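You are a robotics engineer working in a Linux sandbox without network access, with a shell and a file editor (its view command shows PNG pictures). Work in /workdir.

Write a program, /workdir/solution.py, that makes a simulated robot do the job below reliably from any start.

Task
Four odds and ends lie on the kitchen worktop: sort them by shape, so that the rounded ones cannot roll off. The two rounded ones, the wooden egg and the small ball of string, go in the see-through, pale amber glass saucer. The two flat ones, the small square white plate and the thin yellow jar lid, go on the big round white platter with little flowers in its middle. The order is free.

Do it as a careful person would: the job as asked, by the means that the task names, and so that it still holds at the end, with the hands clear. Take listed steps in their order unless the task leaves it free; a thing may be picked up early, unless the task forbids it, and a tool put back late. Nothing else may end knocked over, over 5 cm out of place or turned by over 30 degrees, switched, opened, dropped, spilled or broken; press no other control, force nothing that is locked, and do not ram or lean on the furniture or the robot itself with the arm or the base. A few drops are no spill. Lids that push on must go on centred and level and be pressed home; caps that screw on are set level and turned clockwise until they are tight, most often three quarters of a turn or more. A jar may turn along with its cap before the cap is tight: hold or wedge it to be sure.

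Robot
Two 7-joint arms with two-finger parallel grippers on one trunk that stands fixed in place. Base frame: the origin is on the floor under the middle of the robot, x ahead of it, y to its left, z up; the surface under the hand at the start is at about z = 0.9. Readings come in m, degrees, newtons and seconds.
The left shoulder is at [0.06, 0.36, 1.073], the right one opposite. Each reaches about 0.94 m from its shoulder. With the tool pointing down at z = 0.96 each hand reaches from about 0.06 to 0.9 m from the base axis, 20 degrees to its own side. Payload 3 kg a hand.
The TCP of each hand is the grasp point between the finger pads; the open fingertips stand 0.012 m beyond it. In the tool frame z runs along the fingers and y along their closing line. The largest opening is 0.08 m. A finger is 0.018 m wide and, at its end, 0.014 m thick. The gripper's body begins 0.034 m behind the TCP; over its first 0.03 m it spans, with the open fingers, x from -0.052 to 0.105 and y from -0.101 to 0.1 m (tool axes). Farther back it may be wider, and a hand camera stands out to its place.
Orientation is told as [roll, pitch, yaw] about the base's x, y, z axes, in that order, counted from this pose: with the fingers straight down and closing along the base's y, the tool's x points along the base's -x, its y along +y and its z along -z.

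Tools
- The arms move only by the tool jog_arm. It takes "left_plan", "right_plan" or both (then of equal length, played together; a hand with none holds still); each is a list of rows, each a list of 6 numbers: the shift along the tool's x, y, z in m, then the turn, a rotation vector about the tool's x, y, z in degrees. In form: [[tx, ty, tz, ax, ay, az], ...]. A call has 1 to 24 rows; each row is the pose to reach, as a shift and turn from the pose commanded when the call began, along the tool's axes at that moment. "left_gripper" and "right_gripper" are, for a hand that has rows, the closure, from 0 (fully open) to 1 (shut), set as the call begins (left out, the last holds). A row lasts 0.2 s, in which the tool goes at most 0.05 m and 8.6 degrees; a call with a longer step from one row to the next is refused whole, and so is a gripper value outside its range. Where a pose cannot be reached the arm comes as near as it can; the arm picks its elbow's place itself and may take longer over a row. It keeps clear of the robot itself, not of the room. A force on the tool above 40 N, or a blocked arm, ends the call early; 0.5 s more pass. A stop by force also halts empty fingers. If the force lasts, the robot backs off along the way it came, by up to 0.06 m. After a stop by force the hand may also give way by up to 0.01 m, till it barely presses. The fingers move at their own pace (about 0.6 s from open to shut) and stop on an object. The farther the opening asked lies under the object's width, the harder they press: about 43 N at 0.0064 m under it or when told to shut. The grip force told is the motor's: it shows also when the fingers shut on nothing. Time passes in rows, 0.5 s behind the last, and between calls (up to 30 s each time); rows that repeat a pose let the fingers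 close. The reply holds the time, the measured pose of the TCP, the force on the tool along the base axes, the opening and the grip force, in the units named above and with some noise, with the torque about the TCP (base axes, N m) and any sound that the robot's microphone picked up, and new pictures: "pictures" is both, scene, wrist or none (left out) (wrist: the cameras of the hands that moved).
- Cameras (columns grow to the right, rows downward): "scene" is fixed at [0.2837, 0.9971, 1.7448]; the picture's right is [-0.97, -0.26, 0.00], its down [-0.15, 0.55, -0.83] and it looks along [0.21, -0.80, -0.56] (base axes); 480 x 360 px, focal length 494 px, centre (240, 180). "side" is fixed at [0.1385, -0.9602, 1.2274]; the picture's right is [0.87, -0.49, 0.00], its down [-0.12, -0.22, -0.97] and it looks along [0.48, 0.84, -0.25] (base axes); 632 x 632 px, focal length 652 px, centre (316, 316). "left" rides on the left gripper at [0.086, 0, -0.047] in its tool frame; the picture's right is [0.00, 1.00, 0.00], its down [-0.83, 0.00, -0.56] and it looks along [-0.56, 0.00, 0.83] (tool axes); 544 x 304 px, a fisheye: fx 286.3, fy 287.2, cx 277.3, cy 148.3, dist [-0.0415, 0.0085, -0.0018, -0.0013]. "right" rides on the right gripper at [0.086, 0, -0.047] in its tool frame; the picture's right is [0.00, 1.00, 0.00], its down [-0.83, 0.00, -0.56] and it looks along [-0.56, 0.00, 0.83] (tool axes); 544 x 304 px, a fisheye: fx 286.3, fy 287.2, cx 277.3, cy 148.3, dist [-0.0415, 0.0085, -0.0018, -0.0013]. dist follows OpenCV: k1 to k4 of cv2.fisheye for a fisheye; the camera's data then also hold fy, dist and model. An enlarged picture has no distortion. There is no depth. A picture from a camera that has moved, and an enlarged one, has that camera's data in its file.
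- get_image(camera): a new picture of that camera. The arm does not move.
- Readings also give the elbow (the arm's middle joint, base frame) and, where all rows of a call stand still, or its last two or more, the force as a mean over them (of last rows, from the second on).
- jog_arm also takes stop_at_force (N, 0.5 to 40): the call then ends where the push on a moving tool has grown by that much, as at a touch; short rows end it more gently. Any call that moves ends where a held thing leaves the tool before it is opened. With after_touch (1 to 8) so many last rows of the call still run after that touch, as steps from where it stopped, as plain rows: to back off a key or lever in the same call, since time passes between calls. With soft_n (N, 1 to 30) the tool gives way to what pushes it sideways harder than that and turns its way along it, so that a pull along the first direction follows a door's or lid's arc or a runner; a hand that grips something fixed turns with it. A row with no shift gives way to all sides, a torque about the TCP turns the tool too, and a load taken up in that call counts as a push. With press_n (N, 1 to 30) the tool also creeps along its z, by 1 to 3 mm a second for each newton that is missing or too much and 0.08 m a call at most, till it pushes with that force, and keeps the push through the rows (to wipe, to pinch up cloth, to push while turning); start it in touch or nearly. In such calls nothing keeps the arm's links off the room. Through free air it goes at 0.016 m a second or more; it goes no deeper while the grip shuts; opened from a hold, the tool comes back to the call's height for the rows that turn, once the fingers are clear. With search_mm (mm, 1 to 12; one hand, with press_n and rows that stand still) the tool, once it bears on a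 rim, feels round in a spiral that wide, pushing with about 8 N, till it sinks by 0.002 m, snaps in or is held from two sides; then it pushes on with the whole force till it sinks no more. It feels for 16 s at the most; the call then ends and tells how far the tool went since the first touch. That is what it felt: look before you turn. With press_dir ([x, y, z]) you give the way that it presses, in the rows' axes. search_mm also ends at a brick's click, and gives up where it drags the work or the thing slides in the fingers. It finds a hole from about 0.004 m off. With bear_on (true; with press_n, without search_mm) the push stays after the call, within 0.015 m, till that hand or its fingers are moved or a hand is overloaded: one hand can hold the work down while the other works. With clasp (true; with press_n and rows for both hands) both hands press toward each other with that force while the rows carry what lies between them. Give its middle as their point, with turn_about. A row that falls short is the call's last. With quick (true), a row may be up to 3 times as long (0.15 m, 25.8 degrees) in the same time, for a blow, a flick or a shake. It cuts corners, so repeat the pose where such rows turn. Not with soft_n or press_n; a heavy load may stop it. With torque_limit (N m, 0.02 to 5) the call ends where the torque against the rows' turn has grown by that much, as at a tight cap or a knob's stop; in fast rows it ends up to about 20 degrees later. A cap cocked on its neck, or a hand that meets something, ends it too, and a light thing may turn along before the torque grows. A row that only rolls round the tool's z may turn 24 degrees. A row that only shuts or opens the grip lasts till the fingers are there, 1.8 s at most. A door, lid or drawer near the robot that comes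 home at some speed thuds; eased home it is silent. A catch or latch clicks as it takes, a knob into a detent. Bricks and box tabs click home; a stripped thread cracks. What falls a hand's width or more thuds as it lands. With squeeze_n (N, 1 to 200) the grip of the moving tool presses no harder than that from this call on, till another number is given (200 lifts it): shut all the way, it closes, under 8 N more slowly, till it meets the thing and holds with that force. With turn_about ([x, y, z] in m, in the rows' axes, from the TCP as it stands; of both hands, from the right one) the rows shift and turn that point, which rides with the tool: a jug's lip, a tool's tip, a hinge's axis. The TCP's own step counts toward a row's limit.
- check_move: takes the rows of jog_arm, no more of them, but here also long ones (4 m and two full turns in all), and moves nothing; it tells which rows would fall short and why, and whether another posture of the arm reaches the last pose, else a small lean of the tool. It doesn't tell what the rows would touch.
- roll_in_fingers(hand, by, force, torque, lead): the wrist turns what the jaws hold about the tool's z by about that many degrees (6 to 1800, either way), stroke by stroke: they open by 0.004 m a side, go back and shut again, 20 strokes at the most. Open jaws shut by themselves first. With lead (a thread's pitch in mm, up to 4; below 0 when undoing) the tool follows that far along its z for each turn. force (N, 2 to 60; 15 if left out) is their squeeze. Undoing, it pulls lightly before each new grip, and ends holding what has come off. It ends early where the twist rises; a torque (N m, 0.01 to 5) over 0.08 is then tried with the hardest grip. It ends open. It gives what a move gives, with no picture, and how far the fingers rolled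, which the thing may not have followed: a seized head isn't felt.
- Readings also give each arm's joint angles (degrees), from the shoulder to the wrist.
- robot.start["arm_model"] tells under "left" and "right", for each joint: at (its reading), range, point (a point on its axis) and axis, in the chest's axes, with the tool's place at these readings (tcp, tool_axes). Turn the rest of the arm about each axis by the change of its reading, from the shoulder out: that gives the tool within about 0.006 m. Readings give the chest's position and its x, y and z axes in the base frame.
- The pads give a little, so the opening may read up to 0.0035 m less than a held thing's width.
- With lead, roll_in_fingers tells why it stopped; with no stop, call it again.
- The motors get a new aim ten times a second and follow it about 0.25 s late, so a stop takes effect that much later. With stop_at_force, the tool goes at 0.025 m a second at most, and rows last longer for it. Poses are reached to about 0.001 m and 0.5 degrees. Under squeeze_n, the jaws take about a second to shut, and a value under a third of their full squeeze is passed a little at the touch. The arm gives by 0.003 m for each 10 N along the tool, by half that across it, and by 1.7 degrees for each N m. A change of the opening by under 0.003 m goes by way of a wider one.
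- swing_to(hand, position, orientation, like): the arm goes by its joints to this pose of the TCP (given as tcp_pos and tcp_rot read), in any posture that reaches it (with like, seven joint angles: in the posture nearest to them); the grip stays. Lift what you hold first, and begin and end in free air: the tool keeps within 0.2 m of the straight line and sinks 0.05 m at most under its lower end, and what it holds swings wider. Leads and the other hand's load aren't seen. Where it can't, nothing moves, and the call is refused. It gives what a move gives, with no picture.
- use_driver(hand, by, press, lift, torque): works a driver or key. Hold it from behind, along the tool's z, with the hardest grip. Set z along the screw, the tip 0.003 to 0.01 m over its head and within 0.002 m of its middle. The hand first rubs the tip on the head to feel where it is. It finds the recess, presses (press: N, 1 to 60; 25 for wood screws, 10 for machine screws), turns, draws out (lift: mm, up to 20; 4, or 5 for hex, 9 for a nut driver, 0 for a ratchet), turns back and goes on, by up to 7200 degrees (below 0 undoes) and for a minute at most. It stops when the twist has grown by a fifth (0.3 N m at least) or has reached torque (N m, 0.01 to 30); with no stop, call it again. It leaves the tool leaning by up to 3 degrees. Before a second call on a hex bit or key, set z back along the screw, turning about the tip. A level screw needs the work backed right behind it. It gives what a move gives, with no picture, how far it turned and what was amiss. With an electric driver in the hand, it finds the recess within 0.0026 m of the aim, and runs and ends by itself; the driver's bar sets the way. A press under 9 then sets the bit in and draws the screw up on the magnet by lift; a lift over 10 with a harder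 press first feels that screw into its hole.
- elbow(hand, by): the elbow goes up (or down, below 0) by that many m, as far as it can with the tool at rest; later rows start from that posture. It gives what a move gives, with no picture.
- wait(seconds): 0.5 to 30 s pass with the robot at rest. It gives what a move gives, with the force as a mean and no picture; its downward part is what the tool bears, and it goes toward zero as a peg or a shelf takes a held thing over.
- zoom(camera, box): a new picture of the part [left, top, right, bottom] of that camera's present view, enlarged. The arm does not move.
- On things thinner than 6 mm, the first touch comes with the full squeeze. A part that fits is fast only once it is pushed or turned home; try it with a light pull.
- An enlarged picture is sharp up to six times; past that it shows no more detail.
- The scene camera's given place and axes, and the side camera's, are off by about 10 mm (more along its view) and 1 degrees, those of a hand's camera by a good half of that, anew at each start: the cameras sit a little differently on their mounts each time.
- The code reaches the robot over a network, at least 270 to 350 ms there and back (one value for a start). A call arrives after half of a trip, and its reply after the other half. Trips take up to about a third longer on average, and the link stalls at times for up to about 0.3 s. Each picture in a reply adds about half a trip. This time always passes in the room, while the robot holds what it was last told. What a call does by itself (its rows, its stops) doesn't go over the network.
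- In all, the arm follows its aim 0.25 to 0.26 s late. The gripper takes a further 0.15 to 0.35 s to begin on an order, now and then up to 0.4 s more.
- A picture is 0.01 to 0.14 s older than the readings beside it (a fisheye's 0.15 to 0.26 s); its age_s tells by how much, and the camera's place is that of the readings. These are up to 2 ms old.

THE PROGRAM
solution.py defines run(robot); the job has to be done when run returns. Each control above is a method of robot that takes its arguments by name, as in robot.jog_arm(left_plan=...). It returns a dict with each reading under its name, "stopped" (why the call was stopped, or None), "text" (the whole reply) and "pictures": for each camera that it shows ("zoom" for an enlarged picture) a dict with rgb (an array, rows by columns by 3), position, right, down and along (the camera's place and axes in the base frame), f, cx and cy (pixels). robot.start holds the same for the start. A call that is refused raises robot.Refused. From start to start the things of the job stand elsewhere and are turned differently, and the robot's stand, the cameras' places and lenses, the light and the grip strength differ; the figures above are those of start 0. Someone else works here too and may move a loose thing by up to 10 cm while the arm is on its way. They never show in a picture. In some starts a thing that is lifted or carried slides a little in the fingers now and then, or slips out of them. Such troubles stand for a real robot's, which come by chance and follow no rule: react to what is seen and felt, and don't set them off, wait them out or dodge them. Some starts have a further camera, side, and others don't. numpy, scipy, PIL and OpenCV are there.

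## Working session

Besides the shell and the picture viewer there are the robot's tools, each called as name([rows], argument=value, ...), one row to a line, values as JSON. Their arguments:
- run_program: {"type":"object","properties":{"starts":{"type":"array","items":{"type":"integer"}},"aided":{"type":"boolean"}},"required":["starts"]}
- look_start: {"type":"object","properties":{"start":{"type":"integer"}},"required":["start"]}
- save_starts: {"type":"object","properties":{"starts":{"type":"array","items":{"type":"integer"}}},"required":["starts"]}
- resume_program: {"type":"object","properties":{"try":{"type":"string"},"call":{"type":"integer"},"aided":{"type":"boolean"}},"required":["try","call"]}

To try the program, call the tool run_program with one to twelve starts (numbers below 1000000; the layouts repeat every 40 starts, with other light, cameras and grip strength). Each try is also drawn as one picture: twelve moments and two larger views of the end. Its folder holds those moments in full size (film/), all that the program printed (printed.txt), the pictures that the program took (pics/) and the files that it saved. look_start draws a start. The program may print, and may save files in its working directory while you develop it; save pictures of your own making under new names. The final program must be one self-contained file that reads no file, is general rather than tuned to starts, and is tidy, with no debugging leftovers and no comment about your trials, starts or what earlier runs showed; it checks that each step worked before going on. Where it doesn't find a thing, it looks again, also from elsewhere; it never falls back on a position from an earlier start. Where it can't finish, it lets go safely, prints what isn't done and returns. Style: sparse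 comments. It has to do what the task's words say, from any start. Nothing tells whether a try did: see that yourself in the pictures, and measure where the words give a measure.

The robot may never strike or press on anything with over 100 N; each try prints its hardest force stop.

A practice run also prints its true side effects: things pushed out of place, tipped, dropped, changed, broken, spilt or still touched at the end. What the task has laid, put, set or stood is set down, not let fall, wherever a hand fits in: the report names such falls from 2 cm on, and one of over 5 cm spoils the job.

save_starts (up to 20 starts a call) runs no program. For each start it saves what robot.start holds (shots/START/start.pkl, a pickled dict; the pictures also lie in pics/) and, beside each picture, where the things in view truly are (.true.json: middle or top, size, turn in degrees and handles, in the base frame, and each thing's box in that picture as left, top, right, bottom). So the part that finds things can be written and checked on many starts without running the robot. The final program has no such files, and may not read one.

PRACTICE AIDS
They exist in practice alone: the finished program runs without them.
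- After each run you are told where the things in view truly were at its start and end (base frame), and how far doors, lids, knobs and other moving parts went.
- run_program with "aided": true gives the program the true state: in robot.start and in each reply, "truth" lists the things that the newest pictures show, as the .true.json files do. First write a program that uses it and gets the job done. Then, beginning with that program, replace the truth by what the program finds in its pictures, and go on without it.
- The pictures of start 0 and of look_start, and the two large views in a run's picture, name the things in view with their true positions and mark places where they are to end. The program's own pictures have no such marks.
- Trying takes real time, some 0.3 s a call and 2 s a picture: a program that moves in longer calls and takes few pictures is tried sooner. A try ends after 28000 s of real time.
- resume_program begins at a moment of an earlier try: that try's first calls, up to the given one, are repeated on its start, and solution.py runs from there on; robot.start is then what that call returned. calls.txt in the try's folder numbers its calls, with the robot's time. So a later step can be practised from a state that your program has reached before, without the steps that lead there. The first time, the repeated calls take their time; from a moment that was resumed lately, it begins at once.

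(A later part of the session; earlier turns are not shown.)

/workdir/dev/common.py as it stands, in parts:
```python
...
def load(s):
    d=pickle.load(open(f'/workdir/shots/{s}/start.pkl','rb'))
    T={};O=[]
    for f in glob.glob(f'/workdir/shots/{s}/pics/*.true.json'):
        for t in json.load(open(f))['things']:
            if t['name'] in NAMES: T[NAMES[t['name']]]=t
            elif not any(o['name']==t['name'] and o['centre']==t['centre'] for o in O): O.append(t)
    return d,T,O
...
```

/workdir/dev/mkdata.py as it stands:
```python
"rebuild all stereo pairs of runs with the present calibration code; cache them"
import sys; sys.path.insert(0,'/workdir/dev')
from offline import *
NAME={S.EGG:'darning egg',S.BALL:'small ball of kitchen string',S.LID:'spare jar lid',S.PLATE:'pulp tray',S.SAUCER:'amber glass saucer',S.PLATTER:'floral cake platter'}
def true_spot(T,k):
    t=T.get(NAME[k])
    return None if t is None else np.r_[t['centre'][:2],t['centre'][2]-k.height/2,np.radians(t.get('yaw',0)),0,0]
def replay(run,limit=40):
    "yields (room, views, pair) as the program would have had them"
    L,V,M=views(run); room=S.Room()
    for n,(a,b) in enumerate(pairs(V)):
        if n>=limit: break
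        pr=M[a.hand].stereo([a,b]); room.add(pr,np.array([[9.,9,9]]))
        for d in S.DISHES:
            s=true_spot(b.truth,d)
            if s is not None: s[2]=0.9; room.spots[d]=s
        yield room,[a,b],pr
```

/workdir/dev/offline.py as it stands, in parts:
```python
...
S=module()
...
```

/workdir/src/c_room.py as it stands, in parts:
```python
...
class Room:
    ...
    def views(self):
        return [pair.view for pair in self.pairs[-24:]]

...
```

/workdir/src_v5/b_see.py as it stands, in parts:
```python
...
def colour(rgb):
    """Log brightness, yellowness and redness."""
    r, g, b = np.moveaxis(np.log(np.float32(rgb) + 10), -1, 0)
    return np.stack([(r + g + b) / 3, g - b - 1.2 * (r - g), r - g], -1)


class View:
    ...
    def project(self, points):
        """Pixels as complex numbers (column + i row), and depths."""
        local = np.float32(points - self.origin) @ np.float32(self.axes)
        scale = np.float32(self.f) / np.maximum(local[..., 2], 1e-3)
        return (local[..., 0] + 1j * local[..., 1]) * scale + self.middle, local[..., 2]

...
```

run_program(starts=[112,72,90,51,45,41,49,53], aided=true)

```text
start 112: the program ran to its end; ended at 475 s after 213 calls; force stops 0; side effects: none; picture: runs/014_start112/film.png
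truly, at the start (base frame, m): darning egg middle [0.802, -0.213, 0.92], turned -30.0 degrees; amber glass saucer middle [0.684, 0.069, 0.911], turned -145.0 degrees; small ball of kitchen string middle [0.923, -0.155, 0.921], turned -96.0 degrees; pulp tray middle [0.659, -0.212, 0.905], turned -86.0 degrees; floral cake platter middle [0.753, -0.428, 0.911], turned -180.0 degrees; spare jar lid middle [0.637, 0.311, 0.905], turned -84.0 degrees; dishwasher programme dial middle [0.589, -0.429, 0.782], turned to 0.0 degrees (shut 0.0, open 210.0); dishwasher load dial middle [0.589, -0.149, 0.768], turned to 0.0 degrees (shut 0.0, open 90.0); upturned steel saucepan middle [0.57, -0.663, 0.962], turned 156.0 degrees; washing machine temperature dial middle [0.589, 0.139, 0.774], turned to -0.0 degrees (shut 0.0, open 210.0); washing machine programme dial middle [0.589, 0.044, 0.772], turned to -0.0 degrees (shut 0.0, open 210.0); washing machine spin dial middle [0.589, 0.214, 0.774], turned to -0.0 degrees (shut 0.0, open 90.0); dishwasher start button middle [0.594, -0.094, 0.755], slid to -0.0 (shut 0.0, open 0.004); honey dipper middle [0.919, -0.555, 1.087], turned -140.0 degrees
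truly, at the end (base frame, m): darning egg middle [0.699, 0.081, 0.925], turned -45.0 degrees; amber glass saucer middle [0.684, 0.069, 0.911], turned -145.0 degrees; small ball of kitchen string middle [0.654, 0.058, 0.926], turned -95.0 degrees; pulp tray middle [0.751, -0.465, 0.911], turned -86.0 degrees; floral cake platter middle [0.753, -0.428, 0.911], turned 180.0 degrees; spare jar lid middle [0.755, -0.373, 0.911], turned -54.0 degrees; left tilt-out flap middle [0.316, -0.563, 0.787], turned to -0.0 degrees (shut 0.0, open 40.0); upturned steel saucepan middle [0.57, -0.663, 0.962], turned 156.0 degrees; cheese cube middle [0.71, 0.44, 0.919], turned 162.0 degrees
truly, parts that move: dishwasher programme dial turns from 0 (shut) to 210 (open) degrees: 0 at the start, 0 to 0 on the way, 0 at the end; dishwasher load dial turns from 0 (shut) to 90 (open) degrees: 0 at the start, 0 to 0 on the way, 0 at the end; washing machine temperature dial turns from 0 (shut) to 210 (open) degrees: -0 at the start, -0 to -0 on the way, -0 at the end; washing machine programme dial turns from 0 (shut) to 210 (open) degrees: -0 at the start, -0 to -0 on the way, -0 at the end; washing machine spin dial turns from 0 (shut) to 90 (open) degrees: -0 at the start, -0 to -0 on the way, -0 at the end; dishwasher start button slides from 0 (shut) to 4 (open) mm: -0 at the start, -0 to -0 on the way, -0 at the end; washing machine start button slides from 0 (shut) to 4 (open) mm: -0 at the start, -0 to -0 on the way, -0 at the end; left tilt-out flap turns from 0 (shut) to 40 (open) degrees: -0 at the start, -0 to -0 on the way, -0 at the end
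Done: the square plate lies in its place, the platter.
Done: the yellow lid lies in its place, the platter.
Done: the wooden egg lies in its place, the glass saucer.
Done: the ball of string lies in its place, the glass saucer.

start 72: the program ran to its end; ended at 492 s after 223 calls; force stops 0; side effects: none; picture: runs/014_start72/film.png
truly, at the start (base frame, m): darning egg middle [0.802, -0.213, 0.92], turned -30.0 degrees; amber glass saucer middle [0.684, 0.069, 0.911], turned -145.0 degrees; small ball of kitchen string middle [0.923, -0.155, 0.921], turned -96.0 degrees; pulp tray middle [0.659, -0.212, 0.905], turned -86.0 degrees; floral cake platter middle [0.753, -0.428, 0.911], turned -180.0 degrees; spare jar lid middle [0.637, 0.311, 0.905], turned -84.0 degrees; murex shell middle [0.908, 0.016, 0.963], turned -118.0 degrees; upturned steel saucepan middle [0.57, -0.663, 0.962], turned 156.0 degrees; cheese cube middle [0.71, 0.44, 0.919], turned 162.0 degrees; washing machine temperature dial middle [0.589, 0.139, 0.774], turned to -0.0 degrees (shut 0.0, open 210.0); washing machine spin dial middle [0.589, 0.214, 0.774], turned to -0.0 degrees (shut 0.0, open 90.0); cheese cube middle [0.76, 0.44, 0.919], turned -171.0 degrees; wicker table mat middle [0.92, 0.035, 0.904], turned -180.0 degrees; honey dipper middle [0.919, -0.555, 1.087], turned -140.0 degrees; small cheese board middle [0.76, 0.44, 0.904], turned -90.0 degrees; washing machine programme dial middle [0.589, 0.044, 0.772], turned to -0.0 degrees (shut 0.0, open 210.0)
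truly, at the end (base frame, m): darning egg middle [0.698, 0.083, 0.925], turned -45.0 degrees; amber glass saucer middle [0.684, 0.069, 0.911], turned -145.0 degrees; small ball of kitchen string middle [0.652, 0.055, 0.926], turned -88.0 degrees; pulp tray middle [0.75, -0.47, 0.911], turned -87.0 degrees; floral cake platter middle [0.753, -0.428, 0.911], turned -180.0 degrees; spare jar lid middle [0.751, -0.373, 0.911], turned -52.0 degrees; left tilt-out flap middle [0.316, -0.563, 0.787], turned to -0.0 degrees (shut 0.0, open 40.0); upturned steel saucepan middle [0.57, -0.663, 0.962], turned 156.0 degrees; cheese cube middle [0.71, 0.44, 0.919], turned 162.0 degrees
truly, parts that move: washing machine temperature dial turns from 0 (shut) to 210 (open) degrees: -0 at the start, -0 to -0 on the way, -0 at the end; washing machine spin dial turns from 0 (shut) to 90 (open) degrees: -0 at the start, -0 to -0 on the way, -0 at the end; washing machine programme dial turns from 0 (shut) to 210 (open) degrees: -0 at the start, -0 to -0 on the way, -0 at the end; cheese grater crank turns from 0 (shut) to 360 (open) degrees: -0.1 at the start, -0.1 to -0.1 on the way, -0.1 at the end; washing machine start button slides from 0 (shut) to 4 (open) mm: -0 at the start, -0 to -0 on the way, -0 at the end; left tilt-out flap turns from 0 (shut) to 40 (open) degrees: -0 at the start, -0 to -0 on the way, -0 at the end; dishwasher programme dial turns from 0 (shut) to 210 (open) degrees: 0 at the start, 0 to 0 on the way, 0 at the end; dishwasher load dial turns from 0 (shut) to 90 (open) degrees: 0 at the start, 0 to 0 on the way, 0 at the end
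Setback: the right arm did not get through: stopped in row 7 (right hand): the held thing left the tool; the commanded pose is now the measured one.
Done: the square plate lies in its place, the platter.
Done: the yellow lid lies in its place, the platter.
Done: the wooden egg lies in its place, the glass saucer.
Done: the ball of string lies in its place, the glass saucer.

start 90: the program ran to its end; ended at 502 s after 232 calls; force stops 0; side effects: none; picture: runs/014_start90/film.png
truly, at the start (base frame, m): darning egg middle [0.757, -0.226, 0.92], turned 95.0 degrees; amber glass saucer middle [0.66, -0.02, 0.911], turned -176.0 degrees; small ball of kitchen string middle [0.922, -0.142, 0.921], turned -84.0 degrees; pulp tray middle [0.6, -0.21, 0.905], turned -180.0 degrees; floral cake platter middle [0.703, -0.428, 0.911], turned -180.0 degrees; spare jar lid middle [0.571, 0.293, 0.905], turned 44.0 degrees; murex shell middle [0.858, 0.016, 0.963], turned -118.0 degrees; honey dipper middle [0.869, -0.555, 1.087], turned -140.0 degrees; washing machine temperature dial middle [0.539, 0.139, 0.774], turned to -0.0 degrees (shut 0.0, open 210.0); washing machine programme dial middle [0.539, 0.044, 0.772], turned to -0.0 degrees (shut 0.0, open 210.0); washing machine spin dial middle [0.539, 0.214, 0.774], turned to -0.0 degrees (shut 0.0, open 90.0); dishwasher programme dial middle [0.539, -0.429, 0.782], turned to 0.0 degrees (shut 0.0, open 210.0); wicker table mat middle [0.87, 0.035, 0.904], turned -180.0 degrees; upturned steel saucepan middle [0.52, -0.663, 0.962], turned 156.0 degrees; cheese cube middle [0.66, 0.44, 0.919], turned 162.0 degrees; kitchen roll middle [0.998, -0.366, 1.082], turned 180.0 degrees
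truly, at the end (base frame, m): darning egg middle [0.677, -0.012, 0.925], turned 109.0 degrees; amber glass saucer middle [0.66, -0.02, 0.911], turned -176.0 degrees; small ball of kitchen string middle [0.621, -0.03, 0.928], turned -25.0 degrees; pulp tray middle [0.702, -0.466, 0.911], turned 180.0 degrees; floral cake platter middle [0.703, -0.428, 0.911], turned 180.0 degrees; spare jar lid middle [0.704, -0.371, 0.911], turned 94.0 degrees; cheese cube middle [0.66, 0.44, 0.919], turned 162.0 degrees; upturned steel saucepan middle [0.52, -0.663, 0.962], turned 156.0 degrees; cheese saucer middle [0.64, 0.57, 0.907], turned -90.0 degrees; dishwasher programme dial middle [0.539, -0.429, 0.782], turned to 0.0 degrees (shut 0.0, open 210.0); cheese grater crank middle [0.737, 0.555, 1.042], turned to -0.1 degrees (shut 0.0, open 360.0); left tilt-out flap middle [0.266, -0.563, 0.787], turned to -0.0 degrees (shut 0.0, open 40.0); cheese cube middle [0.71, 0.44, 0.919], turned -171.0 degrees; small cheese board middle [0.71, 0.44, 0.904], turned -90.0 degrees
truly, parts that move: washing machine temperature dial turns from 0 (shut) to 210 (open) degrees: -0 at the start, -0 to -0 on the way, -0 at the end; washing machine programme dial turns from 0 (shut) to 210 (open) degrees: -0 at the start, -0 to -0 on the way, -0 at the end; washing machine spin dial turns from 0 (shut) to 90 (open) degrees: -0 at the start, -0 to -0 on the way, -0 at the end; dishwasher programme dial turns from 0 (shut) to 210 (open) degrees: 0 at the start, 0 to 0 on the way, 0 at the end; washing machine start button slides from 0 (shut) to 4 (open) mm: -0 at the start, -0 to -0 on the way, -0 at the end; left tilt-out flap turns from 0 (shut) to 40 (open) degrees: -0 at the start, -0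 to -0 on the way, -0 at the end; cheese grater crank turns from 0 (shut) to 360 (open) degrees: -0.1 at the start, -0.1 to -0.1 on the way, -0.1 at the end; dishwasher load dial turns from 0 (shut) to 90 (open) degrees: 0 at the start, 0 to 0 on the way, 0 at the end
Setback: the hand met something on its way down to the yellow lid.
Done: the square plate lies in its place, the platter.
Done: the yellow lid lies in its place, the platter.
Done: the wooden egg lies in its place, the glass saucer.
Done: the ball of string lies in its place, the glass saucer.

start 51: the program ran to its end; ended at 537 s after 229 calls; force stops 0; side effects: none; picture: runs/014_start51/film.png
truly, at the start (base frame, m): darning egg middle [0.948, -0.366, 0.92], turned 86.0 degrees; amber glass saucer middle [0.683, -0.113, 0.911], turned 180.0 degrees; small ball of kitchen string middle [0.917, -0.246, 0.921], turned 59.0 degrees; pulp tray middle [0.65, -0.26, 0.905], turned 180.0 degrees; floral cake platter middle [0.753, -0.478, 0.911], turned 180.0 degrees; spare jar lid middle [0.659, 0.164, 0.905], turned 140.0 degrees; cheese cube middle [0.71, 0.39, 0.919], turned 162.0 degrees; murex shell middle [0.908, -0.035, 0.963], turned -118.0 degrees; cheese cube middle [0.76, 0.39, 0.919], turned -171.0 degrees; washing machine temperature dial middle [0.589, 0.089, 0.774], turned to -0.0 degrees (shut 0.0, open 210.0); washing machine spin dial middle [0.589, 0.164, 0.774], turned to -0.0 degrees (shut 0.0, open 90.0); small cheese board middle [0.76, 0.39, 0.904], turned -90.0 degrees; cheese cube middle [0.81, 0.39, 0.919], turned 171.0 degrees; wicker table mat middle [0.92, -0.015, 0.904], turned 180.0 degrees; washing machine start button middle [0.594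, 0.244, 0.772], slid to -0.0 (shut 0.0, open 0.004); washing machine programme dial middle [0.589, -0.006, 0.772], turned to -0.0 degrees (shut 0.0, open 210.0)
truly, at the end (base frame, m): darning egg middle [0.675, -0.093, 0.925], turned 11.0 degrees; amber glass saucer middle [0.683, -0.113, 0.911], turned 180.0 degrees; small ball of kitchen string middle [0.718, -0.128, 0.926], turned 29.0 degrees; pulp tray middle [0.779, -0.451, 0.911], turned 135.0 degrees; floral cake platter middle [0.753, -0.478, 0.911], turned 180.0 degrees; spare jar lid middle [0.711, -0.519, 0.911], turned 140.0 degrees; cheese cube middle [0.71, 0.39, 0.919], turned 162.0 degrees; cheese saucer middle [0.69, 0.52, 0.907], turned -90.0 degrees; left tilt-out flap middle [0.315, -0.613, 0.787], turned to -0.0 degrees (shut 0.0, open 40.0)
truly, parts that move: washing machine temperature dial turns from 0 (shut) to 210 (open) degrees: -0 at the start, -0 to -0 on the way, -0 at the end; washing machine spin dial turns from 0 (shut) to 90 (open) degrees: -0 at the start, -0 to -0 on the way, -0 at the end; washing machine start button slides from 0 (shut) to 4 (open) mm: -0 at the start, -0 to -0 on the way, -0 at the end; washing machine programme dial turns from 0 (shut) to 210 (open) degrees: -0 at the start, -0 to -0 on the way, -0 at the end; cheese grater crank turns from 0 (shut) to 360 (open) degrees: -0.1 at the start, -0.1 to -0.1 on the way, -0.1 at the end; left tilt-out flap turns from 0 (shut) to 40 (open) degrees: -0 at the start, -0 to -0 on the way, -0 at the end; dishwasher programme dial turns from 0 (shut) to 210 (open) degrees: 0 at the start, 0 to 0 on the way, 0 at the end; dishwasher load dial turns from 0 (shut) to 90 (open) degrees: 0 at the start, 0 to 0 on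 the way, 0 at the end
Done: the square plate lies in its place, the platter.
Done: the yellow lid lies in its place, the platter.
Done: the wooden egg lies in its place, the glass saucer.
Done: the ball of string lies in its place, the glass saucer.

start 45: the program ran to its end; ended at 513 s after 250 calls; force stops 0; side effects: none; picture: runs/014_start45/film.png
truly, at the start (base frame, m): darning egg middle [0.763, -0.236, 0.92], turned -97.0 degrees; amber glass saucer middle [0.67, -0.05, 0.911], turned -9.0 degrees; small ball of kitchen string middle [0.919, -0.237, 0.921], turned -101.0 degrees; pulp tray middle [0.65, -0.26, 0.905], turned -180.0 degrees; floral cake platter middle [0.753, -0.478, 0.911], turned -180.0 degrees; spare jar lid middle [0.657, 0.104, 0.905], turned -108.0 degrees; washing machine temperature dial middle [0.589, 0.089, 0.774], turned to -0.0 degrees (shut 0.0, open 210.0)
truly, at the end (base frame, m): darning egg middle [0.689, -0.041, 0.925], turned -69.0 degrees; amber glass saucer middle [0.67, -0.05, 0.911], turned -9.0 degrees; small ball of kitchen string middle [0.647, -0.071, 0.926], turned -71.0 degrees; pulp tray middle [0.793, -0.479, 0.911], turned 180.0 degrees; floral cake platter middle [0.753, -0.478, 0.911], turned 180.0 degrees; spare jar lid middle [0.694, -0.477, 0.911], turned -75.0 degrees; cheese cube middle [0.71, 0.39, 0.919], turned 162.0 degrees; cheese saucer middle [0.69, 0.52, 0.907], turned -90.0 degrees; left tilt-out flap middle [0.316, -0.613, 0.787], turned to -0.0 degrees (shut 0.0, open 40.0)
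truly, parts that move: washing machine temperature dial turns from 0 (shut) to 210 (open) degrees: -0 at the start, -0 to -0 on the way, -0 at the end; left tilt-out flap turns from 0 (shut) to 40 (open) degrees: -0 at the start, -0 to -0 on the way, -0 at the end; washing machine spin dial turns from 0 (shut) to 90 (open) degrees: -0 at the start, -0 to -0 on the way, -0 at the end; cheese grater crank turns from 0 (shut) to 360 (open) degrees: -0.1 at the start, -0.1 to -0.1 on the way, -0.1 at the end; washing machine start button slides from 0 (shut) to 4 (open) mm: -0 at the start, -0 to -0 on the way, -0 at the end; detergent drawer slides from 0 (shut) to 150 (open) mm: 0 at the start, 0 to 0 on the way, 0 at the end; dishwasher programme dial turns from 0 (shut) to 210 (open) degrees: 0 at the start, 0 to 0 on the way, 0 at the end; dishwasher load dial turns from 0 (shut) to 90 (open) degrees: 0 at the start, 0 to 0 on the way, 0 at the end
Setback: the yellow lid is no longer where it was.
Setback: the right arm did not get through: stopped in row 11 (right hand): the held thing left the tool; the commanded pose is now the measured one.
Setback: the right arm did not get through: stopped in row 6 (right hand): the held thing left the tool; the commanded pose is now the measured one.
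Done: the square plate lies in its place, the platter.
Done: the yellow lid lies in its place, the platter.
Done: the wooden egg lies in its place, the glass saucer.
Done: the ball of string lies in its place, the glass saucer.

start 41: the program ran to its end; ended at 413 s after 196 calls; force stops 0; side effects: darning egg tipped; picture: runs/014_start41/film.png
truly, at the start (base frame, m): darning egg middle [0.45, 0.336, 0.92], turned 136.0 degrees; amber glass saucer middle [0.382, 0.467, 0.911], turned -52.0 degrees; small ball of kitchen string middle [0.711, 0.428, 0.921], turned -96.0 degrees; pulp tray middle [0.573, 0.276, 0.905], turned -135.0 degrees; floral cake platter middle [0.8, 0.194, 0.911], turned -135.0 degrees; spare jar lid middle [0.315, 0.638, 0.905], turned -170.0 degrees; murex shell middle [0.596, 0.618, 0.963], turned -73.0 degrees; wicker table mat middle [0.59, 0.64, 0.904], turned -135.0 degrees; washing machine programme dial middle [0.35, 0.413, 0.772], turned to -0.0 degrees (shut 0.0, open 210.0); washing machine temperature dial middle [0.283, 0.48, 0.774], turned to -0.0 degrees (shut 0.0, open 210.0); washing machine spin dial middle [0.23, 0.533, 0.774], turned to -0.0 degrees (shut 0.0, open 90.0); dishwasher programme dial middle [0.685, 0.078, 0.782], turned to 0.0 degrees (shut 0.0, open 210.0); dishwasher start button middle [0.451, 0.318, 0.755], slid to -0.0 (shut 0.0, open 0.004); cheese cube middle [0.156, 0.778, 0.919], turned -153.0 degrees; upturned steel saucepan middle [0.836, -0.102, 0.962], turned -159.0 degrees; cheese cube middle [0.191, 0.813, 0.919], turned -126.0 degrees
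truly, at the end (base frame, m): darning egg middle [0.375, 0.482, 0.925], turned 138.0 degrees; amber glass saucer middle [0.38, 0.466, 0.911], turned -51.0 degrees; small ball of kitchen string middle [0.404, 0.439, 0.926], turned -98.0 degrees; pulp tray middle [0.798, 0.151, 0.911], turned -91.0 degrees; floral cake platter middle [0.8, 0.194, 0.911], turned -135.0 degrees; spare jar lid middle [0.799, 0.253, 0.911], turned -95.0 degrees; murex shell middle [0.596, 0.618, 0.963], turned -73.0 degrees; washing machine programme dial middle [0.35, 0.413, 0.772], turned to -0.0 degrees (shut 0.0, open 210.0); washing machine temperature dial middle [0.283, 0.48, 0.774], turned to -0.0 degrees (shut 0.0, open 210.0); right tilt-out flap middle [0.249, -0.546, 0.787], turned to -0.0 degrees (shut 0.0, open 40.0); dishwasher start button middle [0.451, 0.318, 0.755], slid to -0.0 (shut 0.0, open 0.004); wicker table mat middle [0.59, 0.64, 0.904], turned -135.0 degrees; dishwasher load dial middle [0.487, 0.276, 0.768], turned to 0.0 degrees (shut 0.0, open 90.0); washing machine spin dial middle [0.23, 0.533, 0.774], turned to -0.0 degrees (shut 0.0, open 90.0)
truly, parts that move: washing machine programme dial turns from 0 (shut) to 210 (open) degrees: -0 at the start, -0 to -0 on the way, -0 at the end; washing machine temperature dial turns from 0 (shut) to 210 (open) degrees: -0 at the start, -0 to -0 on the way, -0 at the end; washing machine spin dial turns from 0 (shut) to 90 (open) degrees: -0 at the start, -0 to -0 on the way, -0 at the end; dishwasher programme dial turns from 0 (shut) to 210 (open) degrees: 0 at the start, 0 to 0 on the way, 0 at the end; dishwasher start button slides from 0 (shut) to 4 (open) mm: -0 at the start, -0 to -0 on the way, -0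 at the end; right tilt-out flap turns from 0 (shut) to 40 (open) degrees: -0 at the start, -0 to -0 on the way, -0 at the end; dishwasher load dial turns from 0 (shut) to 90 (open) degrees: 0 at the start, 0 to 0 on the way, 0 at the end; left tilt-out flap turns from 0 (shut) to 40 (open) degrees: -0 at the start, -0 to -0 on the way, -0 at the end
Setback: the left arm did not get through: stopped in row 16 (left hand): the held thing left the tool; the commanded pose is now the measured one.
Setback: the left arm did not get through: stopped in row 10 (left hand): the held thing left the tool; the commanded pose is now the measured one.
Done: the square plate lies in its place, the platter.
Done: the yellow lid lies in its place, the platter.
Done: the wooden egg lies in its place, the glass saucer.
Done: the ball of string lies in its place, the glass saucer.

start 49: the program ran to its end; ended at 423 s after 207 calls; force stops 0; side effects: none; picture: runs/014_start49/film.png
truly, at the start (base frame, m): darning egg middle [0.698, -0.251, 0.92], turned 16.0 degrees; amber glass saucer middle [0.633, -0.113, 0.911], turned 180.0 degrees; small ball of kitchen string middle [0.87, -0.232, 0.921], turned 55.0 degrees; pulp tray middle [0.6, -0.26, 0.905], turned -180.0 degrees; floral cake platter middle [0.703, -0.478, 0.911], turned -180.0 degrees; spare jar lid middle [0.58, 0.239, 0.905], turned -7.0 degrees; washing machine temperature dial middle [0.539, 0.089, 0.774], turned to -0.0 degrees (shut 0.0, open 210.0); murex shell middle [0.858, -0.034, 0.963], turned -118.0 degrees; washing machine spin dial middle [0.539, 0.164, 0.774], turned to -0.0 degrees (shut 0.0, open 90.0); cheese cube middle [0.66, 0.39, 0.919], turned 162.0 degrees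; washing machine programme dial middle [0.539, -0.006, 0.772], turned to -0.0 degrees (shut 0.0, open 210.0); cheese cube middle [0.71, 0.39, 0.919], turned -171.0 degrees; washing machine start button middle [0.544, 0.244, 0.772], slid to -0.0 (shut 0.0, open 0.004); wicker table mat middle [0.87, -0.015, 0.904], turned -180.0 degrees; small cheese board middle [0.71, 0.39, 0.904], turned -90.0 degrees; cheese cube middle [0.76, 0.39, 0.919], turned 171.0 degrees
truly, at the end (base frame, m): darning egg middle [0.626, -0.102, 0.925], turned 15.0 degrees; amber glass saucer middle [0.633, -0.113, 0.911], turned -180.0 degrees; small ball of kitchen string middle [0.668, -0.109, 0.926], turned 55.0 degrees; pulp tray middle [0.703, -0.438, 0.911], turned 180.0 degrees; floral cake platter middle [0.703, -0.478, 0.911], turned -180.0 degrees; spare jar lid middle [0.68, -0.527, 0.911], turned 8.0 degrees; cheese cube middle [0.66, 0.39, 0.919], turned 162.0 degrees; cheese saucer middle [0.64, 0.52, 0.907], turned -90.0 degrees; cheese grater crank middle [0.737, 0.505, 1.042], turned to -0.1 degrees (shut 0.0, open 360.0); cheese cube middle [0.71, 0.39, 0.919], turned -171.0 degrees; upturned steel saucepan middle [0.52, -0.713, 0.962], turned 156.0 degrees; dishwasher programme dial middle [0.539, -0.479, 0.782], turned to 0.0 degrees (shut 0.0, open 210.0); small cheese board middle [0.71, 0.39, 0.904], turned -90.0 degrees
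truly, parts that move: washing machine temperature dial turns from 0 (shut) to 210 (open) degrees: -0 at the start, -0 to -0 on the way, -0 at the end; washing machine spin dial turns from 0 (shut) to 90 (open) degrees: -0 at the start, -0 to -0 on the way, -0 at the end; washing machine programme dial turns from 0 (shut) to 210 (open) degrees: -0 at the start, -0 to -0 on the way, -0 at the end; washing machine start button slides from 0 (shut) to 4 (open) mm: -0 at the start, -0 to -0 on the way, -0 at the end; cheese grater crank turns from 0 (shut) to 360 (open) degrees: -0.1 at the start, -0.1 to -0.1 on the way, -0.1 at the end; dishwasher programme dial turns from 0 (shut) to 210 (open) degrees: 0 at the start, 0 to 0 on the way, 0 at the end; detergent drawer slides from 0 (shut) to 150 (open) mm: 0 at the start, 0 to 0 on the way, 0 at the end; dishwasher load dial turns from 0 (shut) to 90 (open) degrees: 0 at the start, 0 to 0 on the way, 0 at the end
Done: the square plate lies in its place, the platter.
Done: the yellow lid lies in its place, the platter.
Done: the wooden egg lies in its place, the glass saucer.
Done: the ball of string lies in its place, the glass saucer.

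start 53: the program ran to its end; ended at 475 s after 226 calls; force stops 0; side effects: none; picture: runs/014_start53/film.png
truly, at the start (base frame, m): darning egg middle [0.71, -0.223, 0.92], turned 176.0 degrees; amber glass saucer middle [0.606, -0.056, 0.911], turned -87.0 degrees; small ball of kitchen string middle [0.865, -0.196, 0.921], turned 141.0 degrees; pulp tray middle [0.6, -0.21, 0.905], turned -180.0 degrees; floral cake platter middle [0.703, -0.428, 0.911], turned -180.0 degrees; spare jar lid middle [0.72, 0.254, 0.905], turned -86.0 degrees; murex shell middle [0.858, 0.016, 0.963], turned -118.0 degrees; dishwasher programme dial middle [0.539, -0.429, 0.782], turned to 0.0 degrees (shut 0.0, open 210.0); upturned steel saucepan middle [0.52, -0.663, 0.962], turned 156.0 degrees; honey dipper middle [0.869, -0.555, 1.087], turned -140.0 degrees; wicker table mat middle [0.87, 0.035, 0.904], turned -180.0 degrees; dishwasher load dial middle [0.539, -0.149, 0.768], turned to 0.0 degrees (shut 0.0, open 90.0); washing machine temperature dial middle [0.539, 0.139, 0.774], turned to -0.0 degrees (shut 0.0, open 210.0); cheese cube middle [0.66, 0.44, 0.919], turned 162.0 degrees; washing machine programme dial middle [0.539, 0.044, 0.772], turned to -0.0 degrees (shut 0.0, open 210.0); washing machine spin dial middle [0.539, 0.214, 0.774], turned to -0.0 degrees (shut 0.0, open 90.0)
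truly, at the end (base frame, m): darning egg middle [0.613, -0.037, 0.925], turned 162.0 degrees; amber glass saucer middle [0.606, -0.056, 0.911], turned -87.0 degrees; small ball of kitchen string middle [0.577, -0.07, 0.926], turned 149.0 degrees; pulp tray middle [0.703, -0.39, 0.911], turned 180.0 degrees; floral cake platter middle [0.703, -0.428, 0.911], turned -180.0 degrees; spare jar lid middle [0.681, -0.481, 0.911], turned -61.0 degrees; cheese cube middle [0.66, 0.44, 0.919], turned 162.0 degrees; upturned steel saucepan middle [0.52, -0.663, 0.962], turned 156.0 degrees; cheese saucer middle [0.64, 0.57, 0.907], turned -90.0 degrees; dishwasher programme dial middle [0.539, -0.429, 0.782], turned to 0.0 degrees (shut 0.0, open 210.0); left tilt-out flap middle [0.266, -0.563, 0.787], turned to -0.0 degrees (shut 0.0, open 40.0); cheese grater crank middle [0.737, 0.555, 1.042], turned to -0.1 degrees (shut 0.0, open 360.0); cheese cube middle [0.71, 0.44, 0.919], turned -171.0 degrees; small cheese board middle [0.71, 0.44, 0.904], turned -90.0 degrees
truly, parts that move: dishwasher programme dial turns from 0 (shut) to 210 (open) degrees: 0 at the start, 0 to 0 on the way, 0 at the end; dishwasher load dial turns from 0 (shut) to 90 (open) degrees: 0 at the start, 0 to 0 on the way, 0 at the end; washing machine temperature dial turns from 0 (shut) to 210 (open) degrees: -0 at the start, -0 to -0 on the way, -0 at the end; washing machine programme dial turns from 0 (shut) to 210 (open) degrees: -0 at the start, -0 to -0 on the way, -0 at the end; washing machine spin dial turns from 0 (shut) to 90 (open) degrees: -0 at the start, -0 to -0 on the way, -0 at the end; left tilt-out flap turns from 0 (shut) to 40 (open) degrees: -0 at the start, -0 to -0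 on the way, -0 at the end; cheese grater crank turns from 0 (shut) to 360 (open) degrees: -0.1 at the start, -0.1 to -0.1 on the way, -0.1 at the end; washing machine start button slides from 0 (shut) to 4 (open) mm: -0 at the start, -0 to -0 on the way, -0 at the end
Setback: the left arm did not get through: stopped in row 9 (left hand): the held thing left the tool; the commanded pose is now the measured one.
Done: the square plate lies in its place, the platter.
Done: the yellow lid lies in its place, the platter.
Done: the wooden egg lies in its place, the glass saucer.
Done: the ball of string lies in its place, the glass saucer.
```

```bash
cd /workdir; python3 dev/t_slip.py 014; for d in runs/014*; do echo $d $(tail -1 $d/trace.txt); grep -E "scout|nolook" $d/trace.txt | cut -c1-100; done | head -60; grep "pick.*egg" -A12 runs/014_start41/trace.txt | sed 's/ tint \[[^]]*\]//' | cut -c1-150 | head -36
```

```text
014_start112 F 26.0 plate dz-1.2 g3.8 | lid dz+0.2 g76.2 | lid dz-0.4 g76.4 | egg dz-0.1 g41.1 | ball dz-0.1 g38.9
014_start41 F 30.7 plate SLIP(z47) g4.0 | lid dz+0.6 g76.1 | egg SLIP(z45) g41.2 | egg dz+0.0 g52.0>52.7 | ball dz+0.6 g38.6>37.9
014_start45 F 25.6 plate dz+0.0 g3.8 | lid dz+3.5 g76.5 | lid SLIP(z47) g76.2>52.7 | egg SLIP(z45) g41.0>1.1 | egg dz+0.2 g41.0 | ball dz+0.1 g38.2 | lid dz+7.5 g76.7>75.8
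014_start49 F 29.4 plate dz+0.0 g3.6 | lid dz+0.0 g76.2 | lid dz+0.0 g76.5 | egg dz+0.2 g41.1 | ball dz+0.8 g38.4
014_start51 F 27.0 plate dz-0.3 g4.0 | lid dz-0.2 g76.8 | lid dz-0.3 g76.7 | egg dz+0.1 g40.4 | ball dz-0.2 g38.6
014_start53 F 27.4 plate dz+1.1 g3.9 | lid SLIP(z12) g76.3 | lid dz+2.3 g76.3 | egg dz-0.1 g41.0 | ball dz-0.1 g38.7
014_start72 F 22.8 plate dz+0.0 g4.0 | lid dz+0.2 g76.4 | lid dz+6.6 g76.7 | egg dz+0.2 g41.2 | ball SLIP(z42) g38.6 | ball dz+0.1 g38.5
014_start90 F 21.7 plate dz+0.0 g4.1 | lid dz-0.2 g76.7 | egg dz-0.3 g41.3 | ball dz+0.4 g38.6
runs/014_start112 END cpu 106 views 59 calls 213 t 474.6
  scout [0.805, -0.481] [16, 17] [[0.64, -0.43, 1.1, -9.2, -3.84, -23.69]]
  scout [0.906, -0.463] [18, 19] [[0.75, -0.53, 1.05, 33.06, 13.09, -20.12]]
  scout [0.84, -0.574] [20, 21] [[0.67, -0.42, 1.1, -35.35, -13.89, -19.57]]
  scout [0.856, 0.024] [28, 29] [[0.79, 0.08, 1.1, -22.91, -9.34, -22.11]]
  scout [0.916, -0.057] [47, 48] [[0.75, -0.09, 1.1, 19.51, 8.02, -22.62]]
  scout [1.017, -0.137] [49, 50] [[0.79, -0.08, 1.1, -6.88, -2.87, -23.83]]
  scout [1.046, -0.24] [51, 52] [[0.89, -0.18, 1.05, -13.04, -5.42, -23.38]]
runs/014_start41 END cpu 106 views 58 calls 196 t 412.7
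  scout [0.931, 0.187] [16, 17] [[0.77, 0.24, 1.1, -11.23, -4.68, -23.54]]
  scout [0.951, 0.287] [18, 19] [[0.75, 0.17, 1.1, 35.35, 13.89, -19.57]]
  scout [0.608, 0.519] [25, 26] [[0.59, 0.54, 1.1, 36.16, 14.16, -19.38]]
  scout [0.544, 0.595] [27, 28] [[0.53, 0.61, 1.1, 45.97, 17.26, -16.68]]
  scout [0.905, 0.402] [50, 51] [[0.67, 0.42, 1.1, 2.84, 1.19, -23.97]]
runs/014_start45 END cpu 120 views 70 calls 250 t 512.5
  scout [0.829, -0.55] [16, 17] [[0.8, -0.52, 1.05, -13.87, -2.88, -11.65]]
  scout [0.922, -0.503] [18, 19] [[0.76, -0.57, 1.05, 30.6, 12.22, -20.66]]
  scout [0.853, -0.083] [26, 27] [[0.8, -0.02, 1.1, -29.21, -11.71, -20.95]]
  scout [0.863, 0.018] [33, 34] [[0.8, 0.07, 1.1, -23.06, -9.4, -22.08]]
  scout [1.02, -0.199] [52, 53] [[0.9, -0.19, 1.05, 9.51, 3.97, -23.67]]
  scout [1.047, -0.304] [54, 55] [[0.88, -0.29, 1.05, 3.27, 1.37, -23.96]]
  scout [0.96, -0.075] [56, 57] [[0.76, 0.04, 1.1, -22.45, -9.16, -22.18]]
runs/014_start49 END cpu 104 views 59 calls 207 t 422.7
  scout [0.816, -0.527] [16, 17] [[0.78, -0.49, 1.05, -12.47, -2.59, -11.72]]
  scout [0.778, -0.62] [24, 25] [[0.75, -0.58, 1.05, -19.89, -4.08, -11.28]]
  scout [0.803, -0.084] [26, 27] [[0.8, -0.05, 1.05, 60.38, 20.86, -11.86]]
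  scout [0.811, 0.016] [31, 32] [[0.81, 0.04, 1.1, -4.61, -1.93, -23.92]]
  scout [0.975, -0.232] [47, 48] [[0.74, -0.24, 1.1, 7.99, 3.34, -23.77]]
  scout [0.951, -0.124] [49, 50] [[0.87, -0.15, 1.05, 34.83, 13.71, -19.7]]
  scout [1.003, -0.328] [51, 52] [[0.9, -0.27, 1.05, -18.03, -7.43, -22.82]]
runs/014_start51 END cpu 165 views 67 calls 229 t 536.6
  scout [0.841, -0.537] [20, 21] [[0.77, -0.5, 1.05, -12.8, -2.66, -11.7]]
  scout [0.933, -0.498] [22, 23] [[0.76, -0.51, 1.05, 11.01, 4.58, -23.56]]
  scout [0.829, -0.637] [24, 25] [[0.76, -0.59, 1.05, -19.8, -4.06, -11.29]]
  scout [0.848, -0.065] [35, 36] [[0.79, -0.01, 1.1, -28.36, -11.4, -21.12]]
  scout [1.003, -0.384] [45, 46] [[0.9, -0.32, 1.05, -21.45, -8.78, -22.34]]
  scout [1.049, -0.294] [47, 48] [[0.88, -0.28, 1.05, 3.84, 1.61, -23.95]]
  scout [1.035, -0.48] [49, 50] [[0.89, -0.38, 1.05, -27.05, -10.91, -21.38]]
  scout [1.024, -0.193] [57, 58] [[0.85, -0.2, 1.05, 9.82, 4.1, -23.65]]
  scout [0.944, -0.098] [59, 60] [[0.77, -0.12, 1.1, 16.52, 6.82, -23.01]]
runs/014_start53 END cpu 118 views 67 calls 226 t 474.7
  scout [0.8, -0.487] [16, 17] [[0.77, -0.46, 1.05, -9.75, -2.03, -11.83]]
  scout [0.799, 0.017] [24, 25] [[0.8, 0.04, 1.1, -4.87, -2.04, -23.91]]
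  scout [0.829, -0.08] [26, 27] [[0.75, -0.04, 1.1, -9.8, -4.08, -23.65]]
  scout [0.857, 0.102] [28, 29] [[0.86, 0.15, 1.05, -57.92, -20.34, -12.75]]
  scout [0.799, -0.588] [33, 34] [[0.59, -0.5, 1.1, -17.17, -7.09, -22.93]]
  scout [0.969, -0.329] [55, 56] [[0.76, -0.23, 1.1, -18.04, -7.43, -22.82]]
  scout [0.973, -0.18] [57, 58] [[0.74, -0.2, 1.1, 11.12, 4.63, -23.55]]
  scout [0.921, -0.423] [59, 60] [[0.72, -0.31, 1.1, -24.21, -9.84, -21.89]]
runs/014_start72 END cpu 115 views 64 calls 223 t 491.9
  scout [0.82, -0.53] [16, 17] [[0.75, -0.49, 1.05, -12.62, -2.62, -11.71]]
  scout [0.902, -0.468] [18, 19] [[0.71, -0.34, 1.1, -27.32, -11.01, -21.32]]
  scout [0.86, 0.056] [26, 27] [[0.79, 0.11, 1.1, -20.78, -8.52, -22.44]]
  scout [0.853, -0.046] [28, 29] [[0.78, -0.01, 1.1, -7.1, -2.97, -23.82]]
  scout [1.017, -0.133] [47, 48] [[0.79, -0.08, 1.1, -6.68, -2.79, -23.84]]
  scout [0.953, -0.018] [49, 50] [[0.73, -0.08, 1.1, 20.94, 8.58, -22.41]]
  scout [1.047, -0.239] [51, 52] [[0.89, -0.18, 1.05, -13.02, -5.41, -23.38]]
  scout [1.06, -0.04] [56, 57] [[0.83, -0.09, 1.05, 17.75, 7.32, -22.86]]
runs/014_start90 END cpu 125 views 63 calls 232 t 501.5
  scout [0.83, -0.483] [20, 21] [[0.75, -0.45, 1.05, -9.09, -1.9, -11.85]]
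pick @120 t251.5 left wooden egg [0.449, 0.335, 0.915] [47.0, 0.0, 0.0] gap 0.061 clear [0.017, 0.025]
  detect egg* v[37] 1.04 [0.449, 0.334] | 0.42 [0.427, 0.337] err [-1.0, -2.0] 0.6s
   #122 t256.6 l n14 [0.4497, 0.3349, 0.9162] [0.0, 0.1, 46.9] gap 0.0609 0.1 F [0.6, 0.5, 1.0] {'t_force': 3.5} 
   #123 t258.9 l n3 [0.4495, 0.3349, 0.916] [0.0, 0.1, 46.9] gap 0.0412 30.8 F [-1.6, -0.1, 0.9] {'gripper': 1.0} 
   #124 t261.0 l n6 [0.4493, 0.3344, 0.9606] [0.0, 0.1, 46.9] gap 0.0412 31.0 F [0.9, -0.6, -1.1]  
   #126 t264.9 l n12 [0.4049, 0.4548, 0.9609] [-0.5, 0.3, 47.1] gap 0.0002 24.3 F [0.2, 0.6, -0.4]  stopped in row 10 (left hand): the held thing left
let_go @126 t264.9 
   #127 t266.4 l n3 [0.4055, 0.4537, 0.9614] [-0.5, 0.3, 47.1] gap 0.0002 24.2 F [0.5, 0.4, -0.5] {'gripper': 1.0} 
SETBACK the left arm did not get through: stopped in row 10 (left hand): the held thing left the tool; the commanded pose is now the measured one
transfer @127 t266.4 wooden egg level 0.8999 l[-1.9, -3.6, 0.5] r[2.4, 1.2, 6.3]
   #129 t268.8 l n5 [0.4432, 0.4626, 1.02] [0.0, 0.1, 55.3] gap 0.0002 24.0 F [-0.1, 0.4, 0.5]  
   #131 t271.0 l n4 [0.403, 0.4922, 1.0205] [0.0, 0.1, 55.2] gap 0.0002 24.6 F [0.2, -0.8, 0.5]  
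  detect egg v[38, 39] 0.72 [0.441, 0.364] | 0.29 [0.355, 0.37] err [1.0, -0.0] 1.9s
--
pick @140 t293.7 left wooden egg [0.441, 0.365, 0.916] [-48.0, 0.0, 0.0] gap 0.080 clear [0.025, 0.025]
  detect egg* v[42] 1.01 [0.44, 0.366] | 0.28 [0.484, 0.386] err [-0.0, 2.0] 0.6s
   #142 t298.7 l n14 [0.4406, 0.366, 0.9155] [0.0, 0.1, -48.2] gap 0.0794 0.1 F [-0.3, -0.7, 0.3] {'t_force': 3.5} 
   #143 t300.5 l n3 [0.4407, 0.3659, 0.9154] [0.0, 0.1, -48.2] gap 0.052 30.7 F [-0.6, 0.2, -0.4] {'gripper': 1.0} 
   #144 t302.5 l n6 [0.441, 0.3667, 0.9615] [0.0, 0.1, -48.2] gap 0.0527 31.2 F [-0.3, -0.1, -0.4]  
   #146 t306.7 l n10 [0.3732, 0.4722, 0.962] [0.0, 0.1, -48.2] gap 0.0527 31.2 F [0.0, 0.2, -0.5]  
  detect saucer* v[43] 0.77 [0.38, 0.469] | 0.38 [0.512, 0.455] err [-2.0, 2.0] 0.2s
set_down @147 t306.7 [0.373, 0.473, 0.921] [-48.0, 0.0, 0.0] spot [0.373, 0.473, 0.905, 0.733, 0.0, 0.0] clear [0.004, 0.025]
   #148 t311.4 l n17 [0.3731, 0.4715, 0.9204] [0.0, 0.1, -48.2] gap 0.0526 31.0 F [-0.1, -0.1, 1.1] {'t_force': 3.5} row 14 TOUCH
   #149 t313.2 l n3 [0.3732, 0.4715, 0.9204] [0.0, 0.1, -48.2] gap 0.0715 0.0 F [0.1, 0.8, -1.2] {'gripper': 0.1} 
   #150 t315.7 l n8 [0.374, 0.4725, 0.9749] [0.0, 0.0, -48.2] gap 0.0715 0.1 F [-0.5, -0.3, -0.1]  
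inspect @150 t315.7 glass saucer
   #152 t320.3 l n16 [0.4168, 0.4502, 1.0492] [0.0, 0.2, 18.3] gap 0.0715 0.0 F [0.4, 0.4, 0.8]  
```

```bash
cd /workdir && python3 - <<'EOF'
import sys; sys.path.insert(0,'dev')
from mkdata import *
ims=[]
for run in ('014_start41','012_start45','014_start49'):
    L,V,M=views(run); n=0
    for d in L['det']:
        if 'egg' in d['kind'] and len(d['views'])==1 and d['found']:
            v=V[d['views'][0]]; v.mount.shift,v.mount.turn=d['mounts'][0]; s=d['found'][0][1]
            px,dep=v.project(s[None,:3]+[0,0,0.02]); x,y=int(px[0].real),int(px[0].imag)
            c=cv2.getRectSubPix(v.rgb,(150,150),(x,y)); g=S.colour(cv2.GaussianBlur(np.float32(c),(0,0),1.0))
            hp=g-cv2.GaussianBlur(g,(0,0),6)
            ims.append(np.vstack([cv2.resize(a,(260,260),interpolation=cv2.INTER_CUBIC) for a in (c[...,::-1],cv2.cvtColor(np.uint8(np.clip(128+hp[...,0]*3000,0,255)),8),cv2.cvtColor(np.uint8(np.clip(128+hp[...,2]*8000,0,255)),8))]))
cv2.imwrite('view/a.png',np.hstack(ims))
d,T,O=load(1); print(T['egg'])
EOF
```

```text
{'name': 'darning egg', 'centre': [0.45, 0.336, 0.92], 'size': [0.042, 0.06, 0.04], 'yaw': 136.0, 'tilt': 0, 'foot_top_z': [0.9, 0.94], 'box': [188, 106, 235, 148]}
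```

View /workdir/view/a.png

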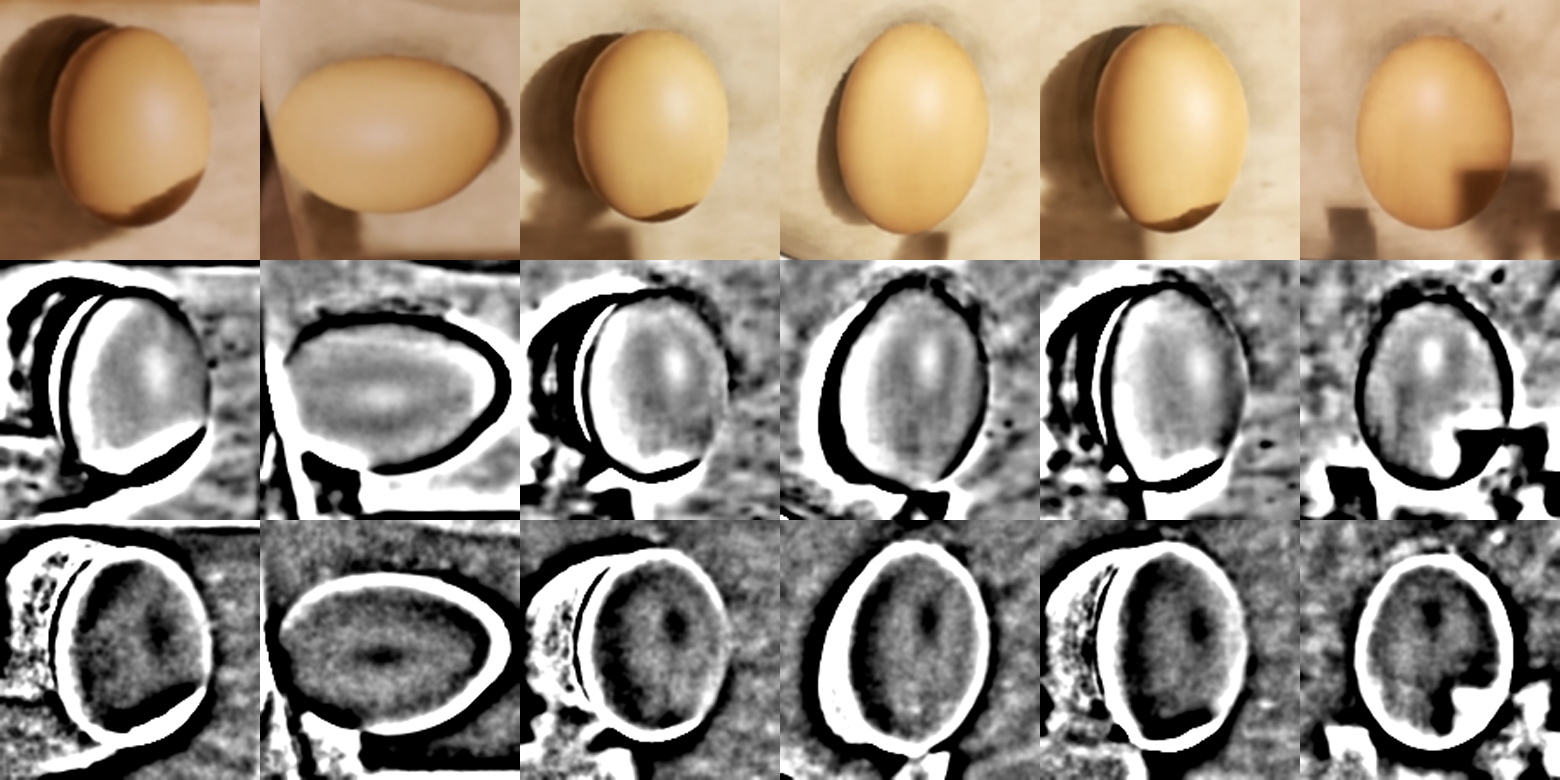

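```bash
cd /workdir && python3 - <<'EOF'
import pickle,glob
for f in sorted(glob.glob('runs/01[0-4]*/log.pkl')):
    L=pickle.load(open(f,'rb')); 
    for name in ('darning egg','small ball of kitchen string'):
        seq=[]
        for i,v in enumerate(L['views']):
            t=v['truth'].get(name)
            if t:
                k=(t['centre'],t.get('tilt'),t['yaw'],t['foot_top_z'])
                if not seq or seq[-1][1:]!=k: seq.append((i,*k))
        if any((s[2] or 0)>12 for s in seq): print(f[5:-8],name[:11],' '.join(f"v{s[0]}:{s[1]} t{s[2]} y{s[3]} top{s[4][1]}" for s in seq))
EOF
```

```text
011_start53 darning egg v0:[0.71, -0.223, 0.92] t0 y176.0 top0.94 v41:[0.632, -0.19, 0.92] t53 y11.0 top0.955 v48:[0.616, -0.034, 0.967] t51 y-5.0 top1.002 v49:[0.616, -0.034, 0.925] t53 y-5.0 top0.96
011_start72 small ball  v0:[0.923, -0.155, 0.921] t0 y-96.0 top0.942 v54:[0.653, 0.072, 0.963] t14 y-43.0 top0.99 v55:[0.649, 0.078, 0.926] t0 y-40.0 top0.947
012_start45 darning egg v0:[0.763, -0.236, 0.92] t0 y-97.0 top0.94 v33:[0.701, -0.266, 0.92] t90 y135.0 top0.949 v40:[0.713, -0.251, 0.92] t127 y100.0 top0.955 v49:[0.721, -0.057, 0.925] t90 y154.0 top0.954
012_start50 small ball  v0:[0.922, -0.142, 0.921] t0 y-84.0 top0.942 v44:[0.627, -0.019, 0.963] t15 y-38.0 top0.99 v45:[0.624, -0.015, 0.926] t0 y-35.0 top0.947
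014_start41 darning egg v0:[0.45, 0.336, 0.92] t0 y136.0 top0.94 v38:[0.44, 0.364, 0.92] t53 y159.0 top0.955 v43:[0.373, 0.473, 0.968] t58 y173.0 top1.005 v44:[0.375, 0.482, 0.925] t53 y138.0 top0.96
014_start90 small ball  v0:[0.922, -0.142, 0.921] t0 y-84.0 top0.942 v58:[0.623, -0.038, 0.97] t16 y-23.0 top0.996 v59:[0.621, -0.03, 0.928] t12 y-25.0 top0.954
```

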